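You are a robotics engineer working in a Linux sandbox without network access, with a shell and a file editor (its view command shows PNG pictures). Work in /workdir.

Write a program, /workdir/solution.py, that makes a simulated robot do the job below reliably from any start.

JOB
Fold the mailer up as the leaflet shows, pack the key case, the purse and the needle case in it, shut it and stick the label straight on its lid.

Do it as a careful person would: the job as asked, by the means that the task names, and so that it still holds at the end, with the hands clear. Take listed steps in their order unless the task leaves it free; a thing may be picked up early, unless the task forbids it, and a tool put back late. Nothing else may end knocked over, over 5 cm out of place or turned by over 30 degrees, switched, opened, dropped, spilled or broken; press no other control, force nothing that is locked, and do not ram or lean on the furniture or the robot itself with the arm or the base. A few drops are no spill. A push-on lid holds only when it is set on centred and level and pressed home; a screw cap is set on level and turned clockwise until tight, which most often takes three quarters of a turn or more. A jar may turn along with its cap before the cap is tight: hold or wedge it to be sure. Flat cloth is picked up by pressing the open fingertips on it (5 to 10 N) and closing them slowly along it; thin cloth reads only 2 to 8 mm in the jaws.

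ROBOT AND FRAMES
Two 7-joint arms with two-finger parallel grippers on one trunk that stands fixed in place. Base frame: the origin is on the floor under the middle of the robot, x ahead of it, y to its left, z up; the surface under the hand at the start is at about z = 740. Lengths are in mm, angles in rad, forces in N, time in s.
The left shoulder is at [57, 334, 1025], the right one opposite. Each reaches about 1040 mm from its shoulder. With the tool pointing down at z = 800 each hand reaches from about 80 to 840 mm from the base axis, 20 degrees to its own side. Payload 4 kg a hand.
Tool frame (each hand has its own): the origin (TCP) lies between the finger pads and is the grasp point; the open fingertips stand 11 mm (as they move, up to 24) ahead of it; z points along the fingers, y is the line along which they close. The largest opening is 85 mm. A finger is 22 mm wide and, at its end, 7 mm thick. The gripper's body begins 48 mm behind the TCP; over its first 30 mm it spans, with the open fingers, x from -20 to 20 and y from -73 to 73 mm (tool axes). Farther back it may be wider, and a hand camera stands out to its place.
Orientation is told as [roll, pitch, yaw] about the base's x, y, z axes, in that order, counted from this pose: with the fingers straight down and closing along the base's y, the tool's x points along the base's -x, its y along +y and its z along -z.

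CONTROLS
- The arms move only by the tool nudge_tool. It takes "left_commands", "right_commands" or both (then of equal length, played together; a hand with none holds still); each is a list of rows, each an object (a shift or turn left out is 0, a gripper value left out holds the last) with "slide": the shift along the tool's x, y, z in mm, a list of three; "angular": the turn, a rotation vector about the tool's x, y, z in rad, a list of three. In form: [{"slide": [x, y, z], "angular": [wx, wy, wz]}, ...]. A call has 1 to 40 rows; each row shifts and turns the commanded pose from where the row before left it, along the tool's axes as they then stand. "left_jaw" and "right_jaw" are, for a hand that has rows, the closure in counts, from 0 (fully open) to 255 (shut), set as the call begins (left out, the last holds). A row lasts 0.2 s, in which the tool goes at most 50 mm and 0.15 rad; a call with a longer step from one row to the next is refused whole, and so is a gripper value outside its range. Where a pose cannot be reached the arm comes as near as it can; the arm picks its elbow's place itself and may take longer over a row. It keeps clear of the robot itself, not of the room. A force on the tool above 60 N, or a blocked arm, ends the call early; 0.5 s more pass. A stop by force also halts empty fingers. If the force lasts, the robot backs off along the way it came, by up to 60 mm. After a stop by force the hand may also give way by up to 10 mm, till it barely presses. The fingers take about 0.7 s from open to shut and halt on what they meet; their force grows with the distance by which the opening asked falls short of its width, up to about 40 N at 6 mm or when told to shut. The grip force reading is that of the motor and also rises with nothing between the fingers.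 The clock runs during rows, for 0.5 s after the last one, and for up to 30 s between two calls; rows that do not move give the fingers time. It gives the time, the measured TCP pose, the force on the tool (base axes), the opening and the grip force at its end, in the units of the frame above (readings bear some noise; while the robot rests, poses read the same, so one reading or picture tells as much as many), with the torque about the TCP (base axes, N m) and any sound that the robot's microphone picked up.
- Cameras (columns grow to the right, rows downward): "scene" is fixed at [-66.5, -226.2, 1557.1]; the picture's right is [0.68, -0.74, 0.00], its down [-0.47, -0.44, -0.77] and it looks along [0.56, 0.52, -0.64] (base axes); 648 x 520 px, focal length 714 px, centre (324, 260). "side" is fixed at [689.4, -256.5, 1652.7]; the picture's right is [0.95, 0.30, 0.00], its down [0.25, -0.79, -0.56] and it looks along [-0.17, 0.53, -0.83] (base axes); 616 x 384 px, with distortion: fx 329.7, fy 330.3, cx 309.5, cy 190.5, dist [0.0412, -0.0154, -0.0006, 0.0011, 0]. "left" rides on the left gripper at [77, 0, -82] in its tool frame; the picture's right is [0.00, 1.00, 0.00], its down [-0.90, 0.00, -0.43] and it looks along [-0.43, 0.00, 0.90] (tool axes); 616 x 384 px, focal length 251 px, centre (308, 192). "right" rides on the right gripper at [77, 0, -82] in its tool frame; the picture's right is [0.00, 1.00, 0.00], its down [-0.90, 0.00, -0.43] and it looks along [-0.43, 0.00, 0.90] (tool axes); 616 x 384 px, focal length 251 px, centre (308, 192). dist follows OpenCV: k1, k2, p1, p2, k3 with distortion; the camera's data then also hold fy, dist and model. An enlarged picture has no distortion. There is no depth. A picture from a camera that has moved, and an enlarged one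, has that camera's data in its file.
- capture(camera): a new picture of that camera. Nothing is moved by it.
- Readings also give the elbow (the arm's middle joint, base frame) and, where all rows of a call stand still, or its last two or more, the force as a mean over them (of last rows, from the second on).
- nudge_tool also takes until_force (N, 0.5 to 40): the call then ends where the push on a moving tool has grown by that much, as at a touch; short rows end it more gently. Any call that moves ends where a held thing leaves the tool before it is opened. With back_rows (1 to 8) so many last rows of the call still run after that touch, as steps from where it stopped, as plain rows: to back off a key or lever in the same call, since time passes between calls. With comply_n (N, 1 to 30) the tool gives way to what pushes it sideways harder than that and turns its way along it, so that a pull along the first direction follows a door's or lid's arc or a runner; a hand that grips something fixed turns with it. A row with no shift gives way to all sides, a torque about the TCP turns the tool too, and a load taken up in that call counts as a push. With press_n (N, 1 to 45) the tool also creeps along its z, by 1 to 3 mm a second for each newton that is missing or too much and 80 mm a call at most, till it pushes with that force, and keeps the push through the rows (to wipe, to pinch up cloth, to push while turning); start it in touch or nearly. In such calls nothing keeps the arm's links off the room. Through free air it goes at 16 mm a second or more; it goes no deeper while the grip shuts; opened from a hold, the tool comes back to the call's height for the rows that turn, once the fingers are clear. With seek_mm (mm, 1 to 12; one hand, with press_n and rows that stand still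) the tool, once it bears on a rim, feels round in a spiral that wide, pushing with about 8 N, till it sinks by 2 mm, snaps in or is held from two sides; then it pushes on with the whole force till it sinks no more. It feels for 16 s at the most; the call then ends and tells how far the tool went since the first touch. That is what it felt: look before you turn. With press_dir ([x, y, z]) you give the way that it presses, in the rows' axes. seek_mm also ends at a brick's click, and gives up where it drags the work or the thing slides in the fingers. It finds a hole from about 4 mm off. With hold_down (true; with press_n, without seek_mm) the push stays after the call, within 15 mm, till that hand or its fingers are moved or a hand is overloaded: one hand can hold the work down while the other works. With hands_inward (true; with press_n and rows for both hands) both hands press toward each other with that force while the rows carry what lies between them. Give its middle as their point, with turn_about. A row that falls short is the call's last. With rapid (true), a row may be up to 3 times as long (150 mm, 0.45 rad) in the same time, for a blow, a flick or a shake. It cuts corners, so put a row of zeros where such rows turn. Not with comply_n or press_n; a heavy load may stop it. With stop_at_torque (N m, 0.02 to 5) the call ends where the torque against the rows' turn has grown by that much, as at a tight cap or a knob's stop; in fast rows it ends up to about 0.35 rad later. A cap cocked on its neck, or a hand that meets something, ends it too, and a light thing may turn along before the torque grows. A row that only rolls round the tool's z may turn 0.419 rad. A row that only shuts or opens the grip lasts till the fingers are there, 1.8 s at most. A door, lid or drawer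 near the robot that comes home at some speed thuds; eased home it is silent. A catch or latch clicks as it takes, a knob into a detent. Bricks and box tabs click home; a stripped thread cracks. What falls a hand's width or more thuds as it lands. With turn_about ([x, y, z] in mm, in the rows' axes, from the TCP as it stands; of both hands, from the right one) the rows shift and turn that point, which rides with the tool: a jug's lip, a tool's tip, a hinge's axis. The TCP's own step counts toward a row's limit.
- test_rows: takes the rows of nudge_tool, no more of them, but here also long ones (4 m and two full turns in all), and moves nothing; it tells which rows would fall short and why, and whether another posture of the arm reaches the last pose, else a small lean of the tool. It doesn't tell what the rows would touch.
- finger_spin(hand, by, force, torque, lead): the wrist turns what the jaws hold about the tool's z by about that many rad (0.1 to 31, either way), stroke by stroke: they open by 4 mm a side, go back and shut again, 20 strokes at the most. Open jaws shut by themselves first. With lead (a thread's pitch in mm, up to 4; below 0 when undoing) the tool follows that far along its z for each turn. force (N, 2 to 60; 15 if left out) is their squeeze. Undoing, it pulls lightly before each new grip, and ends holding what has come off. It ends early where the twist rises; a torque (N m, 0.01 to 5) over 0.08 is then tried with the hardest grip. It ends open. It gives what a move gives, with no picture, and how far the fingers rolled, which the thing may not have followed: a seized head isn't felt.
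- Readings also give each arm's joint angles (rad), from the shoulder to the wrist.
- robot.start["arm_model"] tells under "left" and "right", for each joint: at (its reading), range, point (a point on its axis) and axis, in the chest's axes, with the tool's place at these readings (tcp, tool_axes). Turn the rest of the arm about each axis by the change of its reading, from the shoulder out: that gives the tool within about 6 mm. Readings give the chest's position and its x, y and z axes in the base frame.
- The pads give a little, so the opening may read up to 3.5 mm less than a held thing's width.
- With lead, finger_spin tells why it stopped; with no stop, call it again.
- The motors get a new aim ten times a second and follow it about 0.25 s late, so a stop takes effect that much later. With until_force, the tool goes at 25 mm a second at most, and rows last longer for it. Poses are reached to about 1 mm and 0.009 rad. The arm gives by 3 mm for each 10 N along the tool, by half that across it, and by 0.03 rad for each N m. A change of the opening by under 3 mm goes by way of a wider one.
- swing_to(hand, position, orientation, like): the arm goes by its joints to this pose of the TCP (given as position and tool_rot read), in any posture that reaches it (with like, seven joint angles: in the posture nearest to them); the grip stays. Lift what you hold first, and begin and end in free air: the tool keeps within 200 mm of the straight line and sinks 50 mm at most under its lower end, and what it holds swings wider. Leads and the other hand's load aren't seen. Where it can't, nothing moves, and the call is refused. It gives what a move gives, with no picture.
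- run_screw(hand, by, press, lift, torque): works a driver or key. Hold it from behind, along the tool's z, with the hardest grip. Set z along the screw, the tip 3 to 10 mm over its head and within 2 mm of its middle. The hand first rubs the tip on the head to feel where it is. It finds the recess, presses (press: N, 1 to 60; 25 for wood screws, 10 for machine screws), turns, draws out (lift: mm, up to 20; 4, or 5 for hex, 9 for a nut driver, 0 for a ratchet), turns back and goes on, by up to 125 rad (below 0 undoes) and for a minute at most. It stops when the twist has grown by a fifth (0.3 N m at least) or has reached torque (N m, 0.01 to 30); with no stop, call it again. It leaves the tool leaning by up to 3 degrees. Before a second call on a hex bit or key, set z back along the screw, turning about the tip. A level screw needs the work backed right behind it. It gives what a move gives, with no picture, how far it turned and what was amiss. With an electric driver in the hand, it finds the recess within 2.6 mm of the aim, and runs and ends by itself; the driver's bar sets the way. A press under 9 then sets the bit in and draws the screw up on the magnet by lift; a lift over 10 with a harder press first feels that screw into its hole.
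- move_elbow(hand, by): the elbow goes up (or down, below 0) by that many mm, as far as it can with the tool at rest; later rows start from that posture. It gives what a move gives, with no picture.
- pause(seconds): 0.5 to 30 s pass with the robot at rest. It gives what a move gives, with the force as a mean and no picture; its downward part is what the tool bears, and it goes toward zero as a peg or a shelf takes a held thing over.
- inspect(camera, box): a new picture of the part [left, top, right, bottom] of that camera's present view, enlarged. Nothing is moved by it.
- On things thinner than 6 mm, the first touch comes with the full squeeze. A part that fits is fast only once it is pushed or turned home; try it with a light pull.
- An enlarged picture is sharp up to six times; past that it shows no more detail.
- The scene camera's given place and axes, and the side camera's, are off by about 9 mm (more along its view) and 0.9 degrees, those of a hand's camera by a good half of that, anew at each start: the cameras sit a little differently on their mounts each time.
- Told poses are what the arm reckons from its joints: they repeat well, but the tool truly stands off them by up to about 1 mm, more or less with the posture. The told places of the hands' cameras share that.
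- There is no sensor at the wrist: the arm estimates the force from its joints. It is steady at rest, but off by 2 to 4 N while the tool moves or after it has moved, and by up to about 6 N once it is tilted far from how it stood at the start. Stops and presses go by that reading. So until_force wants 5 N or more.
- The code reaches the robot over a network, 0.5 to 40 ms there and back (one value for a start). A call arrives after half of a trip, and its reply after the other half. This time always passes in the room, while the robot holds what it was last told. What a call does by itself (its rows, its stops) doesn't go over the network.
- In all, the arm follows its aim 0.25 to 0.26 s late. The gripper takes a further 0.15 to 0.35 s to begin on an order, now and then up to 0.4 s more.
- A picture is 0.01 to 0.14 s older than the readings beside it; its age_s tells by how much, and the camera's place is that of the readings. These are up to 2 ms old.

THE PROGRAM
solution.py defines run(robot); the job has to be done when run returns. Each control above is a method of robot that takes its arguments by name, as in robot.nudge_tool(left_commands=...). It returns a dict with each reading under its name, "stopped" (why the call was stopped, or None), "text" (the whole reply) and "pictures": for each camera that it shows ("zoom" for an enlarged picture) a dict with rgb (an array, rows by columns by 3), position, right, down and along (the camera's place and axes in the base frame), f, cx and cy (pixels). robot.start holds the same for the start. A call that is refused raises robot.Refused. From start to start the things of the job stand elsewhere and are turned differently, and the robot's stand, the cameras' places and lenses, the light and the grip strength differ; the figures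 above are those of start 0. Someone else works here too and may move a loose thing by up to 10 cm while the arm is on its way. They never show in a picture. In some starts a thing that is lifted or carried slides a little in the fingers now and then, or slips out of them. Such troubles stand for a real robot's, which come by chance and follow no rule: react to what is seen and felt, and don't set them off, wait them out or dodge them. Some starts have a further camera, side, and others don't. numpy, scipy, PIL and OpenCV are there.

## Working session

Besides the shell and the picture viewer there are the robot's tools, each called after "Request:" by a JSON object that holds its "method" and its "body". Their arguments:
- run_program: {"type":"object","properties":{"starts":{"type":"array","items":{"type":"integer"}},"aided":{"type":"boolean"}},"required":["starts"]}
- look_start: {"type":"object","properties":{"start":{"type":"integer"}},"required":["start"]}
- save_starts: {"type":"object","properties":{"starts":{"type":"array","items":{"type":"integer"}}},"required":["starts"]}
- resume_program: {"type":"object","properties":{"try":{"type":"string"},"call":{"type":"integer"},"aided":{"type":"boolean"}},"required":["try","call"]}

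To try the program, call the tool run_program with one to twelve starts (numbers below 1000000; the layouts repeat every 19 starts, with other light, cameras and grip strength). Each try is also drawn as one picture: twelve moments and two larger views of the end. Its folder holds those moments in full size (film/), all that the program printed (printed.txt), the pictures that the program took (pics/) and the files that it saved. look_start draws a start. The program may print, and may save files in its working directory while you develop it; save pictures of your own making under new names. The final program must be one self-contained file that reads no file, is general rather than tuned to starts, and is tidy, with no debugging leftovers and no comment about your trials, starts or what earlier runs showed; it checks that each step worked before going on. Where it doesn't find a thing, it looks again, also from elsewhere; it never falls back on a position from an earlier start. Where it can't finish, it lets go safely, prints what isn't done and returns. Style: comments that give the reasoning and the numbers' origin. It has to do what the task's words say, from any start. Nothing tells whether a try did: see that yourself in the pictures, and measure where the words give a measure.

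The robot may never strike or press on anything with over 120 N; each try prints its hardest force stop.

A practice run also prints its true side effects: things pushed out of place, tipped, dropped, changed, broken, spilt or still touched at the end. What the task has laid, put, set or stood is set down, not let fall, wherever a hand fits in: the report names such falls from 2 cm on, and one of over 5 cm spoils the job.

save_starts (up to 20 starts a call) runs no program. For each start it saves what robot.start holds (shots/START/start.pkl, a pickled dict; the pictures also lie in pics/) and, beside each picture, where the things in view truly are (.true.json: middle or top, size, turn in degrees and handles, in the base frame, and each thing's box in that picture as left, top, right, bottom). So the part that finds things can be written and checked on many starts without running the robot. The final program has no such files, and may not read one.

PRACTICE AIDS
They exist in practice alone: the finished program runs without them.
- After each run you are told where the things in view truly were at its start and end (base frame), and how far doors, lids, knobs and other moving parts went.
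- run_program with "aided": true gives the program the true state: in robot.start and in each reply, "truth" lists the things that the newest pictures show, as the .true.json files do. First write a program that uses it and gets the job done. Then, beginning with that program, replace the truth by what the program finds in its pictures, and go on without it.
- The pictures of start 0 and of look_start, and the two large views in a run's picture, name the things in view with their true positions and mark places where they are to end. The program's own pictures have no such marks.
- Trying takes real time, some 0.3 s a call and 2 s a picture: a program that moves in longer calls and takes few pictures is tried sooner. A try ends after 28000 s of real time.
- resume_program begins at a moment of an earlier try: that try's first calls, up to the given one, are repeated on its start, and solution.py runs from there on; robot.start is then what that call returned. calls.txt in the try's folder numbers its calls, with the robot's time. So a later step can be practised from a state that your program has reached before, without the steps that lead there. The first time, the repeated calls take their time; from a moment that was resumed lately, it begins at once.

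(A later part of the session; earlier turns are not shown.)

```bash
cd /workdir && wc -l src/* && cat src/a_motion.py
```

```text
   308 src/a_motion.py
   164 src/b_model.py
   374 src/c_vision.py
   118 src/d_poses.py
   150 src/e_plan.py
   804 src/f_job.py
  1918 total
import contextlib
import itertools
import re

import cv2
import numpy as np
from scipy.spatial.transform import Rotation

HANDS = ('left', 'right')
SIDE = {'left': -1, 'right': 1}
SHOULDER = {'left': np.array([60., 327, 1025]), 'right': np.array([60., -327, 1025])}
TABLE = 740.0
TIP = 24.0            # the shut fingertips stand this far ahead of the TCP
WRIST = 331.0         # and this far ahead of the wrist
CARD = 3.0            # thickness of the board; its creases lie at half of that


class Failed(Exception):
    """A step that could not be done."""


def attempts(failure, count=3):
    """Counts the tries of a step; a loop over them that is never left early fails."""
    yield from range(count)
    raise Failed(failure)


def sind(a):
    return np.sin(np.radians(a))


def cosd(a):
    return np.cos(np.radians(a))


def vec(*a):
    return np.array(a, float)


def unit(v):
    return np.asarray(v, float) / np.linalg.norm(v)


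def dot(a, b):
    return (a * b).sum(-1)


def wrap(a, period=360.0):
    return (a + period / 2) % period - period / 2


def turn(rotvec):
    return cv2.Rodrigues(np.asarray(rotvec, float))[0]


def turn_z(a):
    return turn([0, 0, np.radians(a)])


# A pose is six numbers: where the shut fingertips are (x, y, z), how many degrees the hand
# leans from upright toward x and toward y, and the bearing of the tool's x (the camera's side).
# Poses are blended number by number, so the wrist always turns the way that is meant.

def axes_of(pose):
    return turn(np.radians([-pose[4], pose[3], 0])) @ turn_z(pose[5]) @ np.diag([1., -1, -1])


def tcp_of(pose):
    return pose[:3] - TIP * axes_of(pose)[:, 2]


def pose_from(tcp, axes, near_spin):
    up = -axes[:, 2]
    lean = up[:2] / max(np.hypot(*up[:2]), 1e-9) * np.degrees(np.arccos(np.clip(up[2], -1, 1)))
    x = turn(np.radians([lean[1], -lean[0], 0])) @ axes[:, 0]
    spin = near_spin + wrap(np.degrees(np.arctan2(x[1], x[0])) - near_spin)
    return np.r_[tcp + TIP * axes[:, 2], lean, spin]


def wrist_of(pose):
    return pose[:3] - WRIST * axes_of(pose)[:, 2]


def stretch(hand, pose):
    """How far the wrist is from the shoulder. The elbow allows 240 to 734 mm."""
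    return np.linalg.norm(wrist_of(pose) - SHOULDER[hand])


def excess(value, limit, scale):
    """A cost that is 0 up to the limit, and 1 at `scale` beyond it."""
    return (np.maximum(0.0, value - limit) / scale) ** 2


def stretch_cost(distance):
    return excess(np.abs(distance - 487), 232, 5)      # keeps 15 mm from the elbow's limits


def strain(hand, *poses):
    return sum(stretch_cost(stretch(hand, pose)) for pose in poses)


def shortening(opening):
    """How much farther back the fingertips stand than when shut: 13 mm when wide open."""
    return 13 * (opening / 85) ** 2.2


def raised(pose, dz):
    return pose + vec(0, 0, dz, 0, 0, 0)


def swung(pose, pivot, degrees):
    """The pose turned about a point by a rotation vector."""
    rotation = turn(np.radians(degrees))
    return pose_from(pivot + rotation @ (tcp_of(pose) - pivot), rotation @ axes_of(pose), pose[5])


# Corners of the shut fingers' end, from the tip, in tool axes: the pads and their backing.
TIP_CORNERS = np.array([[sx * x, sy * y, z] for x, y, z in ((11, 6.3, 0), (7, 12.5, -6.5))
                        for sx in (-1, 1) for sy in (-1, 1)])


def touching(point, normal, hold, pads_only=False):
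    """The pose in which the fingers' foremost corner along `normal` lies at `point`.

    `hold` is (lean, lean, spin). Across the normal, level, the fingers stay centred on the point.
    """
    corners = (TIP_CORNERS[:4] if pads_only else TIP_CORNERS) @ axes_of(np.r_[0, 0, 0, hold]).T
    depth = corners @ unit(normal)
    weight = np.exp((depth - depth.max()) / 0.5)
    offset = weight @ corners / weight.sum()
    offset += unit(normal) * (depth.max() - offset @ unit(normal))
    across = np.cross(normal, [0, 0, 1])
    if np.linalg.norm(across) > 1e-3:
        offset -= unit(across) * (offset @ unit(across))
    else:
        offset[:2] = 0
    return np.r_[point - offset, hold]


class Arms:
    """Both arms: turns lists of poses into the rows of nudge_tool."""

    def __init__(self, robot):
        self.robot = robot
        self.reading = robot.start
        self.heard = []
        self.ahead = {}      # what is left of the last move
        self.elbow_out = dict.fromkeys(HANDS, 0)
        self.aim = {hand: self.pose(hand, 90.0) for hand in HANDS}

    def note(self, reply):
        if 'left_position' in reply:
            self.reading = reply
        self.heard += re.findall(r'[^\n]*(?:click|thud|crack|sound)[^\n]*', reply['text'])
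        return reply

    def pose(self, hand, near_spin=None):
        axes = Rotation.from_euler('xyz', self.reading[hand + '_tool_rot']).as_matrix() @ np.diag([-1., 1, -1])
        return pose_from(np.array(self.reading[hand + '_position'], float), axes,
                         self.aim[hand][5] if near_spin is None else near_spin)

    def force(self, hand):
        return np.array(self.reading[hand + '_contact_force'], float)

    def width(self, hand):
        return self.reading[hand + '_grip_width']

    def rows(self, paths, speed, spin_rate):
        """Rows for hands that pass their n-th poses together, and the pose that each row heads for."""
        at = {hand: self.aim[hand] for hand in paths}
        rows, legs = {hand: [] for hand in paths}, []
        for leg in range(max(map(len, paths.values()))):
            goal = {hand: path[min(leg, len(path) - 1)] for hand, path in paths.items()}
            seconds = 0.0
            for hand in paths:
                change = np.abs(goal[hand] - at[hand])
                # A row turns 0.15 rad at most (43 degrees a second), a pure roll 0.419 rad.
                rate = spin_rate or (115.0 if change[:5].max() < 1e-6 else 42.0)
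                seconds = max(seconds, np.linalg.norm(tcp_of(goal[hand]) - tcp_of(at[hand])) / speed,
                              (np.hypot(*change[3:5]) + change[5]) / rate)
            count = max(1, int(np.ceil(seconds / 0.2 - 1e-6)))     # a row lasts 0.2 s
            for hand in paths:
                steps = np.linspace(at[hand], goal[hand], count + 1)
                for a, b in zip(steps, steps[1:]):
                    axes = axes_of(a)
                    rows[hand].append({'slide': (axes.T @ (tcp_of(b) - tcp_of(a))).tolist(),
                                       'angular': Rotation.from_matrix(axes.T @ axes_of(b)).as_rotvec().tolist()})
            at, legs = goal, legs + [leg] * count
        return rows, legs

    def reaches(self, hand, path):
        """Whether the arm gets to the end of the path."""
        rows = self.rows({hand: path}, speed=400, spin_rate=100)[0][hand]
        short = re.search(r'fall short: ([^(]*)', self.robot.test_rows(**{hand + '_commands': rows})['text'])
        return not short or str(len(rows)) not in re.findall(r'\d+', short[1])

    def play(self, paths, speed, spin_rate, wait, free, options):
        """Sends the rows, 40 to a call; gives why they were stopped, or None, and the poses not yet passed.

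        The elbow drifts by nearly half of what the hand turns, and furniture stands beside it,
        so a free move is cut after each 50 degrees to set it right.
        """
        rows, legs = self.rows(paths, speed, spin_rate)
        turned = np.cumsum([max(np.linalg.norm(row['angular']) for row in pair) for pair in zip(*rows.values())])
        pieces = int(np.degrees(turned[-1]) / 50) + 1 if free else 1
        cuts = sorted({*range(0, len(legs) + wait, 40), len(legs) + wait,
                       *np.searchsorted(turned, turned[-1] * np.arange(1, pieces) / pieces).tolist()})
        for first, last in zip(cuts, cuts[1:]):
            for hand in paths if free and first else ():
                self.lift_elbow(hand, inward=200)
            reply = self.note(self.robot.nudge_tool(**options, **{
                hand + '_commands': (steps + [{'slide': [0, 0, 0]}] * wait)[first:last] for hand, steps in rows.items()}))
            short = re.search(r'.*short by.*', reply['text'])
            stopped = reply['stopped'] or (short and short[0])
            if stopped:
                row = re.search(r'row (\d+)', stopped)
                leg = legs[min(first + int(row[1]), len(legs)) - 1] if row else legs[-1]
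                return stopped, {hand: path[min(leg, len(path) - 1):] for hand, path in paths.items()}
        return None, {hand: path[-1:] for hand, path in paths.items()}

    def move(self, paths, speed=200.0, spin_rate=None, jaws=None, wait=0, loaded=False, **options):
        """Moves hands along {hand: [poses]}; jaws is {hand: opening in mm}.

        The arm is soft, so under load (`loaded`) the aim, not the reading, is where the next
        move starts from. Returns why the move was stopped, or None.
        """
        for hand, opening in (jaws or {}).items():      # a count is 0.336 mm
            options[hand + '_jaw'] = int(np.clip(round((85.3 - opening) / 0.336), 0, 255)) if opening else 255
        self.ahead = {hand: [np.asarray(p, float) for p in path] for hand, path in paths.items()}
        nearest = np.inf
        for _ in range(40):
            count = max(map(len, self.ahead.values()))
            stopped, self.ahead = self.play(self.ahead, speed, spin_rate, wait, not loaded, options)
            miss = 0.0
            for hand, path in self.ahead.items():
                now = self.pose(hand, path[0][5])
                off = np.linalg.norm((now - path[0]) * (1, 1, 1, 2, 2, 2))
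                self.aim[hand] = now if stopped or 'press_n' in options or (off > 2 and not loaded) else path[0]
                miss = max(miss, off)
            if stopped and 'short by' in stopped:
                # The arm keeps heading for a pose while it gets nearer to it; within 25 mm that will do.
                if miss < nearest - 3 or max(map(len, self.ahead.values())) < count:
                    nearest = miss
                elif miss > 25:
                    return stopped
                elif count == 1:
                    return None
                else:
                    self.ahead, nearest = {hand: path[1:] or path for hand, path in self.ahead.items()}, np.inf
            elif stopped and 'left the tool' in stopped:      # card that lay against both fingers counts as held
                wait //= 2
            else:
                break
        return stopped

    def go(self, paths, **options):
        """A move that has to get through."""
        stopped = self.move(paths, **options)
        if stopped:
            raise Failed('a move was stopped: ' + stopped[:90])

    def wait(self, seconds):
        self.note(self.robot.pause(seconds=seconds))

    def lift_elbow(self, hand, inward=70):
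        """The elbow drifts sideways as the wrist turns and stays there, where it may bar the other arm.

        This takes it back up, or down to the angle in `elbow_out` once it has drifted out.
        """
        line = unit(wrist_of(self.pose(hand)) - SHOULDER[hand])
        outward = SIDE[hand] * unit(np.cross(line, [0, 0, 1]))
        upward = SIDE[hand] * np.cross(outward, line)
        out, up = np.array([outward, upward]) @ (self.reading[hand + '_elbow'] - SHOULDER[hand])
        if self.elbow_out[hand] and out > 30:
            by = (np.hypot(out, up) * cosd(self.elbow_out[hand]) - up) * upward[2]
        else:
            by = 0 if -inward < out < 70 else 300
        if abs(by) > 25:
            self.note(self.robot.move_elbow(hand=hand, by=float(by)))

    def unflip(self, hand):
        """A wrist that has gone through its straight position soon meets a joint's limit; this turns it back.

        It is done high up, with the hand nearly along the forearm, where the swing hardly moves it.
        """
        joints, here, s = self.reading[hand + '_joint angles'], self.aim[hand], SIDE[hand]
        if joints[5] > 0 and abs(joints[4]) < 1.5:
            return
        bearing = {'left': 20, 'right': 35}[hand]
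        ahead = vec(cosd(bearing), sind(bearing))
        high = np.r_[SHOULDER[hand][:2] + 630 * ahead, TABLE + 445, -55 * ahead, bearing]
        over = raised(here, max(0, TABLE + 300 - here[2]))
        self.move({hand: [over, np.r_[high[:5], here[5]]]}, speed=240)
        for attempt in attempts(f'the {hand} wrist could not be turned back', 6):      # the search for a way may fail
            spin = bearing + (0, 30, -30)[attempt % 3]
            goal = np.r_[raised(high, 15 * attempt)[:5], spin]
            angles = Rotation.from_matrix(axes_of(goal) @ np.diag([-1., 1, -1])).as_euler('xyz')
            with contextlib.suppress(self.robot.Refused):
                self.note(self.robot.swing_to(hand=hand, position=tcp_of(goal).tolist(), orientation=angles.tolist(),
                                              like=[s * float(np.radians(bearing)), 0.2, 0, 1.6, 0, 0.4, 0]))
                break
        self.aim[hand] = self.pose(hand, spin)
        self.go({hand: [np.r_[over[:5], spin]]}, speed=240)

    def press(self, hand, newtons, direction=(0, 0, -1), path=None, wait=3, **options):
        way = axes_of(self.aim[hand]).T @ unit(direction)
        return self.move({hand: path or [self.aim[hand]]}, wait=wait, press_n=newtons,
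                         press_dir=way.tolist(), **options)
```

```bash
cd /workdir && cat src/b_model.py
```

```text
# ---------------------------------------------------------------------------- the things

def rectangle(u0, u1, v0, v1):
    return [(u0, v0), (u1, v0), (u1, v1), (u0, v1)]


# Length, width and height of the things to pack, the longest first.
ITEMS = {'key case': (95, 48, 17), 'purse': (76, 52, 18), 'needle case': (70, 40, 16)}
# The label lies on top of its feeder and juts out by 23 mm. Outlines are from the label's middle.
LABEL, LABEL_HEIGHT = rectangle(-46, 46, -46, 46), 75.0
FEEDER, FEEDER_ROOM = rectangle(-60, 60, -23, 96), rectangle(-80, 80, -60, 116)


def item_outline(name, margin=0):
    u, v = vec(*ITEMS[name][:2]) / 2 + margin
    return rectangle(-u, u, -v, v)


def both_sides(points):
    return points + [(-u, v) for u, v in points[::-1]]


# The blank, measured flat: u to the right and v toward the lid, from the middle of the bottom.
# Each panel: the panel it hangs on, a point of its crease, the way it points, its outline.
PANELS = {
    'bottom': (None, None, None, both_sides([(98.2, -61.4), (98.2, 61.4)])),
    'front': ('bottom', (0, -61.4), (0, -1), both_sides(
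        [(0.1, -119.5), (7.8, -122.7), (11, -130.5), (95, -130.5), (95, -61.4)])),
    'back': ('bottom', (0, 61.4), (0, 1), both_sides([(95, 61.4), (95, 130.2)])),
    'lid': ('back', (0, 130.2), (0, 1), both_sides([(87, 130.2), (87, 249.6)])),
    'flap': ('lid', (0, 249.6), (0, 1), both_sides(
        [(82.5, 249.6), (82.5, 289), (79.5, 300), (71.5, 308.5), (60, 311.5)])),
}
EAR = [(95, 65), (148.5, 65), (152.5, 69), (152.5, 113.5), (127.5, 127), (95, 128.3)]
SIDE_PANELS = {
    'outer': ('bottom', 98.2, [(98.2, -63.5), (167.3, -63.5), (167.3, 63.5), (98.2, 63.5)]),
    'top': ('outer', 167.3, [(167.3, -59.5), (174.1, -59.5), (174.1, 59.5), (167.3, 59.5)]),
    'inner': ('top', 174.1, [(174.1, -59.5), (242, -56.5), (242, -44), (245, -44), (245, -22), (242, -22),
                             (242, 22), (245, 22), (245, 44), (242, 44), (242, 56.5), (174.1, 59.5)]),
    'front ear': ('front', 95, [(u, -v) for u, v in EAR[::-1]]),
    'back ear': ('back', 95, EAR),
    'wing': ('lid', 87, [(87, 132), (103, 136), (125, 151), (140, 167), (149, 184), (149, 224), (87, 246)]),
}
OTHER = {'left': 'right', 'right': 'left'}
END = {'front': -1, 'back': 1}
PANELS.update({
    f'{side} {name}': (parent if parent in PANELS else f'{side} {parent}', (s * crease, 0), (s, 0),
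                       [(s * u, v) for u, v in outline][::s])
    for side, s in SIDE.items() for name, (parent, crease, outline) in SIDE_PANELS.items()})
BLANK = [panel[3] for panel in PANELS.values()]


def panel_frames(angles):
    """For each panel, the turn and shift that take its flat outline to its folded place."""
    frames = {'bottom': (np.eye(3), vec(0, 0, CARD / 2))}
    for name, (parent, point, way, _) in PANELS.items():
        if parent:
            fold = turn(np.radians(angles.get(name, 0.0)) * vec(way[1], -way[0], 0))
            axes, shift = frames[parent]
            point = vec(*point, 0)
            frames[name] = axes @ fold, shift + axes @ (point - fold @ point)
    return frames


def along_outline(outline, spacing):
    """Points along an anticlockwise outline, and the outward direction at each."""
    corners = np.array([(u, v, 0) for u, v in outline], float)
    points, outward = [], []
    for a, b in zip(corners, np.roll(corners, -1, 0)):
        count = int(round(np.linalg.norm(b - a) / spacing))
        points += [a + (b - a) * (i + 0.5) / count for i in range(count)]
        outward += [np.cross(unit(b - a), [0, 0, 1])] * count
    return np.array(points), np.array(outward)


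def flat_map():
    """The number of the panel at each mm of the flat blank, -1 beside it; the middle is at 320, 320."""
    numbers = np.full((640, 640), -1, np.int16)
    for k, outline in enumerate(BLANK):
        cv2.fillPoly(numbers, [np.int32((np.array(outline) + 320) * 16)], k, shift=4)
    return numbers


FLAT_MAP = flat_map()
RIMS = [along_outline(outline, 6) for outline in BLANK]
RIM_PANEL = np.concatenate([np.full(len(points), k) for k, (points, _) in enumerate(RIMS)])
RIM_POINTS, RIM_OUTWARD = (np.vstack(part) for part in zip(*RIMS))


class Place:
    """A level frame: a point and a turn about the upright, in degrees."""

    def __init__(self, x, y, yaw, z=TABLE):
        self.centre, self.yaw = vec(x, y, z), float(yaw)

    def way(self, direction):
        return np.asarray(direction, float) @ turn_z(self.yaw).T

    def point(self, points):
        return self.centre + self.way(points)

    def local(self, points):
        return (points - self.centre) @ turn_z(self.yaw)

    def out(self, pose):
        """A pose in this frame, given in the robot's."""
        pose = np.asarray(pose, float)
        return np.r_[self.point(pose[:3]), self.way([*pose[3:5], 0])[:2], pose[5] + self.yaw]

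    def into(self, pose):
        return np.r_[self.local(pose[:3]), (vec(*pose[3:5], 0) @ turn_z(self.yaw))[:2], pose[5] - self.yaw]


class Mailer(Place):
    """Where the mailer is believed to lie and how far each crease is folded, in degrees."""

    def __init__(self, x, y, yaw):
        super().__init__(x, y, yaw)
        self.angles = {name: 0.0 for name in PANELS if name != 'bottom'}

    def changed(self, x=0, y=0, yaw=0, **angles):
        other = Mailer(self.centre[0] + x, self.centre[1] + y, self.yaw + yaw)
        other.angles = {**self.angles, **angles}
        return other

    def frames(self):
        axes, shifts = (np.array(part) for part in zip(*panel_frames(self.angles).values()))
        return turn_z(self.yaw) @ axes, self.point(shifts)

    def rim(self):
        """Points along the panels' edges and creases, in the robot's frame."""
        axes, shifts = self.frames()
        return np.einsum('nij,nj->ni', axes[RIM_PANEL], RIM_POINTS) + shifts[RIM_PANEL]

    def first_met(self, eye, points):
        """The number of the first panel on the sight line through each point, -1 for none."""
        nearest, met = np.full(len(points), np.inf), np.full(len(points), -1)
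        for k, (axes, shift) in enumerate(zip(*self.frames())):
            start, rays = (eye - shift) @ axes, (points - eye) @ axes
            reach = -start[2] / np.where(rays[:, 2] == 0, 1e-9, rays[:, 2])
            u, v = np.clip(start[:2] + reach[:, None] * rays[:, :2] + 320.5, 0, 639).astype(int).T
            hit = (reach > 0) & (reach < nearest) & (FLAT_MAP[v, u] == k)
            nearest[hit], met[hit] = reach[hit], k
        return met

    def seen_edges(self, eye):
        """The rim points that show as edges from `eye`.

        Gives their numbers, the shift from the middle of the board to its outline, the
        direction across each edge, and whether more card lies behind it.
        """
        axes, points = self.frames()[0], self.rim()
        normal, outward = axes[RIM_PANEL, :, 2], np.einsum('nij,nj->ni', axes[RIM_PANEL], RIM_OUTWARD)
        across = np.cross(points - eye, np.cross(normal, outward))
        size = np.linalg.norm(across, axis=1)
        across *= (np.where(dot(across, outward) < 0, -1, 1) / size)[:, None]
        distance = np.linalg.norm(points - eye, axis=1)
        behind = self.first_met(eye, points + across * (2.5 + 0.01 * distance)[:, None])
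        alike = (behind >= 0) & (np.abs(dot(axes[behind, :, 2], normal)) > cosd(20))
        shown = (self.first_met(eye, points - 2 * outward) == RIM_PANEL) & ~alike & (size > 0.4 * distance)
        shift = normal * (np.sign(dot(normal, across)) * CARD / 2)[:, None]
        return np.flatnonzero(shown), shift[shown], across[shown], behind[shown] >= 0
```

```bash
cd /workdir && cat src/c_vision.py
```

```text
# ---------------------------------------------------------------------------- seeing

# A hand's camera in tool axes: its place, and its right, down and viewing directions as columns.
CAMERA_AT, CAMERA_AXES = vec(77, 0, -82), np.array([[0, -0.903, -0.43], [1, 0, 0], [0, -0.43, 0.903]])
CELL = 4.0            # maps of the table have cells of this size; rows go with y, columns with x
GRID = np.stack(np.meshgrid(np.arange(120, 1080, CELL), np.arange(-480, 960, CELL)), -1)


def ramp(value, low, high):
    return np.clip((value - low) / (high - low), 0, 1)


def disc(radius):
    return cv2.getStructuringElement(cv2.MORPH_ELLIPSE, (2 * radius + 1,) * 2)


class Camera:
    """What has been learnt about a hand camera: how it sits on its mount, and the table's colour in it."""

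    def __init__(self):
        self.mount = np.zeros(6)      # shift in mm and turn in degrees, in its own axes
        self.table = None


class View:
    """A picture. Colours are logarithms less the table's, which cancels the cast and most shading."""

    def __init__(self, picture, camera, opening):
        self.camera, self.f, self.middle = camera, picture['f'], vec(picture['cx'], picture['cy']) - 0.5
        self.told = vec(*picture['position']), np.array([picture[k] for k in ('right', 'down', 'along')], float).T
        red, green, blue = np.moveaxis(np.log(picture['rgb'].astype(np.float32) + 8), -1, 0)
        # A bright camera clips the card's red; on card, red lies as far above green as green above blue.
        red = np.where(picture['rgb'][..., 0] > 248, np.maximum(red, 2 * green - blue), red)
        colours = np.dstack([np.minimum(np.minimum(red, green), blue), red - blue, green - (red + blue) / 2])
        colours = cv2.GaussianBlur(colours, (0, 0), 0.7)
        self.shown = self.beside_fingers(colours.shape[:2], opening)
        if camera.table is None:
            # Table and card fill most of the work area, and the table is the cooler of the two.
            area = (np.abs(GRID - (600, 300)) < (200, 330)).all(-1) & (self.from_above(self.shown, 0) > 0.99)
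            sample = self.from_above(colours, 0)[area]
            camera.table = np.median(sample[sample[:, 1] < np.percentile(sample[:, 1], 45)], 0)
        self.colours = colours - camera.table
        self.light, self.warm, self.green = np.moveaxis(self.colours, -1, 0)

    def beside_fingers(self, shape, opening):
        """1 where the camera's own fingers and their links are not in the picture."""
        shown, y, z = np.ones(shape, np.uint8), opening / 2, TIP - shortening(opening)
        for s in (-1, 1):
            for half, outline in ((11, [(y, z), (y + 13, z), (y + 13, z - 45), (y, z - 45)]),
                                  (15, [(y, z - 38), (y + 30, z - 42), (66, -62), (66, -80), (0, -80), (0, -52)])):
                corners = np.array([(x, s * a, b) for x in (-half, half) for a, b in outline])
                local = (corners - CAMERA_AT) @ CAMERA_AXES
                pixels = self.pixels(self.told[0] + local @ self.told[1].T)
                cv2.fillConvexPoly(shown, cv2.convexHull(np.int32(pixels)), 0)
        return np.float32(cv2.erode(shown, disc(6 if self.camera.mount.any() else 16)))

    def eye(self):
        return self.told[0] + self.told[1] @ self.camera.mount[:3]

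    def pixels(self, points):
        local = (points - self.eye()) @ (self.told[1] @ turn(np.radians(self.camera.mount[3:])))
        return self.middle + self.f * local[..., :2] / np.maximum(local[..., 2:], 1e-3)

    def sample(self, image, pixels):
        return cv2.remap(np.float32(image), np.float32(np.clip(pixels, -1e4, 1e4)), None, cv2.INTER_LINEAR)

    def from_above(self, image, height, grid=GRID):
        """The image laid out on a level plane so high over the table."""
        return self.sample(image, self.pixels(np.dstack([grid, np.full(grid.shape[:2], TABLE + height)])))

    def across(self, points, across, reach):
        """Colours on short lines across edges, a pixel apart, with the lines' directions in the picture."""
        at = self.pixels(points)
        normal = self.pixels(points + across) - at
        normal /= np.linalg.norm(normal, axis=1, keepdims=True) + 1e-9
        lines = at[:, None] + np.arange(-reach, reach + 1)[:, None] * normal[:, None]
        return self.sample(self.colours, lines), self.sample(self.shown, lines) > 0.99, normal


def is_card(colours):
    # Card is 0.55 warmer than the table; red leather is as warm, but lacks 0.3 of green.
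    return ramp(colours[..., 1], 0.18, 0.38) * ramp(colours[..., 2], -0.2, -0.1)


def is_item(name, colours):
    """1 on the red key case, the green purse or the blue needle case: half way from the table's colour to its."""
    warm, green = colours[..., 1], colours[..., 2]
    return {'key case': np.minimum(ramp(-green, 0.06, 0.18), ramp(warm, 0.2, 0.4)),
            'purse': ramp(green, 0.1, 0.22),
            'needle case': ramp(-warm, 0.16, 0.32)}[name]


def mosaic(views, measure, height, grid=GRID):
    """A measure as a map, and where any view shows it. Steep views count most: they see no side walls."""
    total = count = 0.0
    for view in views:
        eye = view.eye()
        weight = np.cos(np.arctan2(np.linalg.norm(grid - eye[:2], axis=-1), eye[2] - TABLE - height)) ** 8
        total = total + weight * view.from_above(measure(view.colours) * view.shown, height, grid)
        count = count + weight * view.from_above(view.shown, height, grid)
    return total / np.maximum(count, 1e-9), count > 0


def stamp(outlines, yaw, radius, cell=CELL):
    """Outlines, turned by yaw, filled on a square whose middle is their origin."""
    half = int(radius / cell)
    image = np.zeros((2 * half + 1,) * 2, np.uint8)
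    for outline in outlines:
        cv2.fillPoly(image, [np.int32((np.array(outline) @ turn_z(yaw)[:2, :2].T / cell + half) * 16)], 1, shift=4)
    return image


def best_match(image, pattern, yaws, height=0.0, grid=GRID):
    """The place where pattern(yaw) fits the map best, and how well."""
    best = -np.inf, None
    for yaw in yaws:
        scores = cv2.filter2D(np.float32(image), -1, np.float32(pattern(yaw)), borderType=cv2.BORDER_CONSTANT)
        row, column = np.unravel_index(scores.argmax(), scores.shape)
        if scores[row, column] > best[0]:
            best = scores[row, column], Place(*grid[row, column], yaw, TABLE + height)
    return best


def against_ring(inside, width):
    """A pattern that gives the mean inside a shape less the mean on a ring round it."""
    ring = cv2.dilate(inside, disc(width)) - inside
    return inside / inside.sum() - ring / ring.sum()


def strongest(response):
    """For each line, the offset of its strongest response, to a part of a pixel, and that response."""
    reach = response.shape[1] // 2
    rows = np.arange(len(response))
    best = 1 + (response - 0.15 * (np.arange(-reach, reach + 1) / reach) ** 2)[:, 1:-1].argmax(1)
    before, peak, after = (response[rows, best + k] for k in (-1, 0, 1))
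    part = np.clip((after - before) / np.maximum(2 * (2 * peak - before - after), 1e-3), -0.5, 0.5)
    return best - reach + part, peak


def settle(numbers, spread, apply, project, match, reaches):
    """Adjusts a model's numbers till its edges lie on those in the pictures (robust least squares).

    apply(numbers) sets the model, project() gives its points' pixels, and match(reach) gives for the
    points in sight their numbers, their edges' normals, how far off the real edges lie, and weights.
    """
    first, spread = np.array(numbers, float), np.asarray(spread, float)
    numbers = first.copy()
    for reach in reaches:
        apply(numbers)
        index, normal, miss, weight = match(reach)
        base, slopes = project()[index], []
        for step in 0.01 * np.eye(len(numbers)):
            apply(numbers + step)
            slopes.append(dot(project()[index] - base, normal) / 0.01)
        slopes, change = np.array(slopes), np.zeros(len(numbers))
        for scale in np.geomspace(reach / 2, 0.7, 6):
            weighted = slopes * weight / (1 + ((change @ slopes - miss) / scale) ** 2) ** 2
            change = np.linalg.solve(weighted @ slopes.T + np.diag(spread ** -2.0),
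                                     weighted @ miss + (first - numbers) / spread ** 2)
        numbers += change
    apply(numbers)


def card_edges(mailer, view, reach):
    """How well an edge of card shows at each offset across each of the mailer's edges in sight."""
    index, shift, across, on_card = mailer.seen_edges(view.eye())
    colours, shown, normal = view.across(mailer.rim()[index] + shift, across, reach + 2)
    inside, outside = (colours[:, :-4] + colours[:, 1:-3]) / 2, (colours[:, 3:-1] + colours[:, 4:]) / 2
    shown = shown[:, :-4] & shown[:, 4:]
    light, warm, _ = np.moveaxis(inside - outside, -1, 0)
    step = np.maximum(warm / 0.45, np.where(on_card[:, None], np.abs(light) / 0.35 * is_card(outside), light / 0.9))
    return index, normal, np.tanh(np.maximum(step, 0)) * is_card(colours[:, :-4]) * shown, colours, shown, on_card


def fit_mailer(mailer, views, loose, cameras=(), reaches=(8, 5, 3, 2)):
    """Fits the mailer to the pictures. `loose` is {'place' or a crease: how far off it may be}."""
    creases = [name for name in loose if name != 'place']

    def apply(numbers):
        mailer.centre[:2], mailer.yaw = numbers[:2], numbers[2]
        mailer.angles.update(zip(creases, numbers[3:]))
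        for camera, mount in zip(cameras, numbers[3 + len(creases):].reshape(-1, 6)):
            camera.mount = mount.copy()

    def match(reach):
        parts = []
        for k, view in enumerate(views):
            index, normal, response, _, _, on_card = card_edges(mailer, view, reach + 1)
            miss, strength = strongest(response)
            parts.append((index + k * len(RIM_PANEL), normal, miss, ramp(strength, 0.25, 0.6) * np.where(on_card, 0.3, 1)))
        return [np.concatenate(part) for part in zip(*parts)]

    place = loose.get('place', 0.01)
    # The mounts are told to be off by about 5 mm and half a degree.
    settle(np.r_[mailer.centre[:2], mailer.yaw, [mailer.angles[name] for name in creases],
                 np.ravel([camera.mount for camera in cameras])],
           [place, place, place / 2] + [loose[name] for name in creases] + [3, 3, 6, 0.4, 0.4, 0.4] * len(cameras),
           apply, lambda: np.vstack([view.pixels(mailer.rim()) for view in views]), match, reaches)


def agreement(mailer, views, reach=2):
    """A score for each edge in sight: for the model where it shows, against it where it is missing or table is there."""
    scores = []
    for view in views:
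        _, _, response, colours, shown, on_card = card_edges(mailer, view, reach)
        inside = colours[:, 0]
        missing = is_card(inside) * np.where(on_card, 0.3, 0.5)
        table = (1 - ramp(inside[:, 1], 0.1, 0.25)) * ramp(inside[:, 0], -1.2, -0.8)
        scores.append((response.max(1) - missing - table)[shown.all(1)])
    return np.concatenate(scores)


def fit_best(mailer, views, starts, loose, reach=4):
    """Fits the mailer as it is believed to be, and from the three `starts`, mailers like it, that agree best."""
    starts = [mailer] + starts
    scores = np.array([np.inf] + [agreement(start, views, reach).sum() for start in starts[1:]])
    rims, fits = np.array([start.rim()[::10] for start in starts]), []
    for _ in range(4):
        k = scores.argmax()
        scores[np.linalg.norm(rims - rims[k], axis=2).max(1) < 8] = -np.inf      # these would end in the same fit
        fits.append(starts[k].changed())
        fit_mailer(fits[-1], views, loose, reaches=(2 * reach, 5, 3, 2))
    vars(mailer).update(vars(max(fits, key=lambda fit: agreement(fit, views).sum())))


def fit_crease(mailer, views, name, low, high, loose):
    """Finds how far a crease is folded, anywhere from low to high, while the `loose` parts give a little."""
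    fit_best(mailer, views, [mailer.changed(**{name: angle}) for angle in np.arange(low, high + 1, 2.0)], {**loose, name: 4})
    return mailer.angles[name]


def fit_shifted(mailer, views, loose):
    """Finds the mailer where it may have slid by 21 mm and turned by 12 degrees; failing that, by 100 and 32.

    A right fit scores 0.2 to 0.5 an edge, a wrong one 0.1 or less.
    """
    def near(count, step, turn_step, turns):
        return [mailer.changed(step * x, step * y, turn_step * yaw) for yaw in range(-turns, turns + 1)
                for x, y in itertools.product(range(-count, count + 1), repeat=2)]
    fit_best(mailer, views, near(3, 7, 4, 3), loose)
    if agreement(mailer, views).sum() < 0.12 * len(agreement(mailer, views)):
        fit_best(mailer, views, near(6, 16, 8, 4), {**loose, 'place': 10}, reach=9)
        fit_best(mailer, views, near(2, 7, 4, 2), loose)


def fit_lid(mailer, views):
    """Finds how far the lid is down and the flap folded, and whether the wings have sprung out (to 55 degrees)."""
    loose = {'place': 3, 'lid': 4, 'flap': 4}
    fit_shifted(mailer, views, loose)
    states = [(lid, 87.0) for lid in range(24, 93, 4)] + [(lid, 55.0) for lid in range(8, 27, 4)]
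    fit_best(mailer, views, [mailer.changed(lid=lid, flap=flap, **{'left wing': wing, 'right wing': wing})
                             for lid, wing in states for flap in range(10, 91, 6)], loose)


def find_blank(views):
    """The flat blank, wherever it lies in the views, or None."""
    card, seen = mosaic(views, is_card, CARD)
    score, place = best_match((card - 0.5) * seen, lambda yaw: against_ring(stamp(BLANK, yaw, 350), 5),
                              range(-180, 180, 3))
    if score < 0.45:
        return None
    mailer = Mailer(*place.centre[:2], place.yaw)
    fit_mailer(mailer, views, {'place': 20})
    return mailer


def find_item(name, views, grid=GRID, level=0.0):
    """Where an item lies, so high over the table, or None: the patch of its colour that has its size."""
    cell = grid[0, 1, 0] - grid[0, 0, 0]
    colour, _ = mosaic(views, lambda colours: is_item(name, colours), level + ITEMS[name][2], grid)
    colour = cv2.morphologyEx(colour, cv2.MORPH_CLOSE, disc(int(6 / cell)))      # bridges stitching and zip
    pattern = lambda yaw: against_ring(stamp([item_outline(name)], yaw, 75, cell), int(np.ceil(9 / cell)))
    score, place = best_match(colour, pattern, range(-90, 90, 10), 0, grid)
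    score, place = best_match(colour, pattern, place.yaw + np.arange(-8, 9, 2), 0, grid)
    return place if score > 0.4 else None


def find_label(views, grid=GRID):
    """The label on its feeder, or None: a white square with the dark feeder behind and beside it."""
    cell = grid[0, 1, 0] - grid[0, 0, 0]
    # Both are colourless; wood and card, over 0.3 warmer than the table, count as neither.
    light, _ = mosaic(views, lambda colours: np.clip(colours[..., 0], -0.5, 0.4) * (1 - ramp(colours[..., 1], 0.2, 0.35)),
                      LABEL_HEIGHT, grid)
    light = cv2.morphologyEx(light, cv2.MORPH_CLOSE, disc(int(5 / cell)))      # wipes out the print

    def pattern(yaw):
        label = stamp([LABEL], yaw, 120, cell)
        whole = stamp([FEEDER, LABEL], yaw, 120, cell)
        feeder, ring = whole - label, cv2.dilate(whole, disc(int(12 / cell))) - whole
        return (against_ring(label, int(12 / cell)) + ring / ring.sum() - feeder / feeder.sum()) / 2
    # The label juts out toward the robot, or no hand could take it.
    _, place = best_match(light, pattern, range(-132, -47, 6), LABEL_HEIGHT, grid)
    return place if fit_label(place, [min(views, key=lambda view: np.linalg.norm(view.eye() - place.centre))]) > 0.4 else None


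def fit_label(place, views, loose=10.0, slack=0.01, droop=0.0):
    """Fits the label's outline to the pictures; gives the share of its edge that shows there.

    `loose` is how far off its place may be, `slack` its height; a held one hangs by about `droop` degrees.
    """
    rim, outward = along_outline(LABEL, 3)
    shape = np.zeros(2)      # its slope, and how much larger white paper looks than it is

    def apply(numbers):
        place.centre, place.yaw, shape[:] = numbers[:3].copy(), numbers[3], numbers[4:]

    def outline():
        return place.point((rim + shape[1] * outward) @ turn([np.radians(shape[0]), 0, 0]))

    def match(reach):
        parts = []
        for k, view in enumerate(views):
            colours, shown, normal = view.across(outline(), place.way(outward), reach + 2)
            # Paper is brighter than all round it. Undoing the logarithm keeps blur from shifting the edge.
            light = np.exp(colours[..., 0])
            step = (light[:, :-2] - light[:, 2:]) / light.max(1, keepdims=True) * shown[:, :-2] * shown[:, 2:]
            miss, strength = strongest(step * 2.5)
            parts.append((np.arange(len(rim)) + k * len(rim), normal, miss, ramp(strength, 0.1, 0.3)))
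        return [np.concatenate(part) for part in zip(*parts)]

    settle(np.r_[place.centre, place.yaw, droop, 0], [loose, loose, slack, loose, 0.01 + droop / 6, 1], apply,
           lambda: np.vstack([view.pixels(outline()) for view in views]), match, (10, 6, 3, 2))
    _, _, miss, weight = match(3)
    return np.mean(weight * (np.abs(miss) < 1.5))


def bare_table(view):
    """1 where the picture shows the bare table: large, smooth patches of its colour."""
    soft = cv2.GaussianBlur(view.colours, (0, 0), 1.0)
    slope = np.hypot(*np.gradient(soft, axis=(0, 1))).max(-1)
    even = (slope < 0.03) & (np.abs(soft[..., 1]) < 0.18) & (np.abs(soft[..., 2]) < 0.07) & (soft[..., 0] > -1)
    even &= soft[..., 0] + view.camera.table[0] < np.log(248 + 8)      # not white paper that dazzles the camera
    count, patches = cv2.connectedComponents(np.uint8(even & (view.shown > 0)), connectivity=4)
    size = np.bincount(patches.ravel(), minlength=count)
    light, warm = (np.bincount(patches.ravel(), part.ravel(), count) / np.maximum(size, 1)
                   for part in (view.light, view.warm))
    good = (size > 1500) & (np.abs(light) < 0.4) & (warm < 0.08)
    good[0] = False
    return cv2.dilate(cv2.morphologyEx(np.uint8(good[patches]), cv2.MORPH_CLOSE, disc(2)), disc(2))


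def obstacles(views, mailer, items, label):
    """The cells taken by things that stay where they are, and the x of the table's near edge.

    A cell is free if some camera saw the table, the blank or an item there.
    """
    votes = np.sum([view.from_above(bare_table(view), 0) for view in views], 0)
    # The floor may pass for the table in one view, but only at the edge do all of them begin to see it.
    share = votes[np.abs(GRID[:, 0, 1] - 300) < 450].mean(0)
    edge = GRID[0, np.argmax(share[4:] - share[:-4]), 0] + 4
    free = votes > 0.5
    loose = covered(mailer, BLANK)
    for name, item in items.items():
        loose |= covered(item, [item_outline(name, 15)])
    free |= cv2.dilate(np.uint8(loose), disc(3)) > 0
    free |= GRID[..., 0] < edge + 16      # the table's edging and the air before it
    blocked = cv2.morphologyEx(np.uint8(~free), cv2.MORPH_OPEN, disc(3)) > 0      # slivers are shadows
    return blocked & ~covered(label, [FEEDER_ROOM]), edge


def covered(place, outlines):
    """The cells of the map under outlines given in a place's frame."""
    cells = np.zeros(GRID.shape[:2], np.uint8)
    for outline in outlines:
        corners = place.point([(u, v, 0) for u, v in outline])[:, :2]
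        cv2.fillPoly(cells, [np.int32((corners - GRID[0, 0]) / CELL * 16)], 1, shift=4)
    return cells > 0


def grid_round(point, radius, cell):
    steps = np.arange(-radius, radius, cell)
    return np.stack(np.meshgrid(point[0] + steps, point[1] + steps), -1)
```

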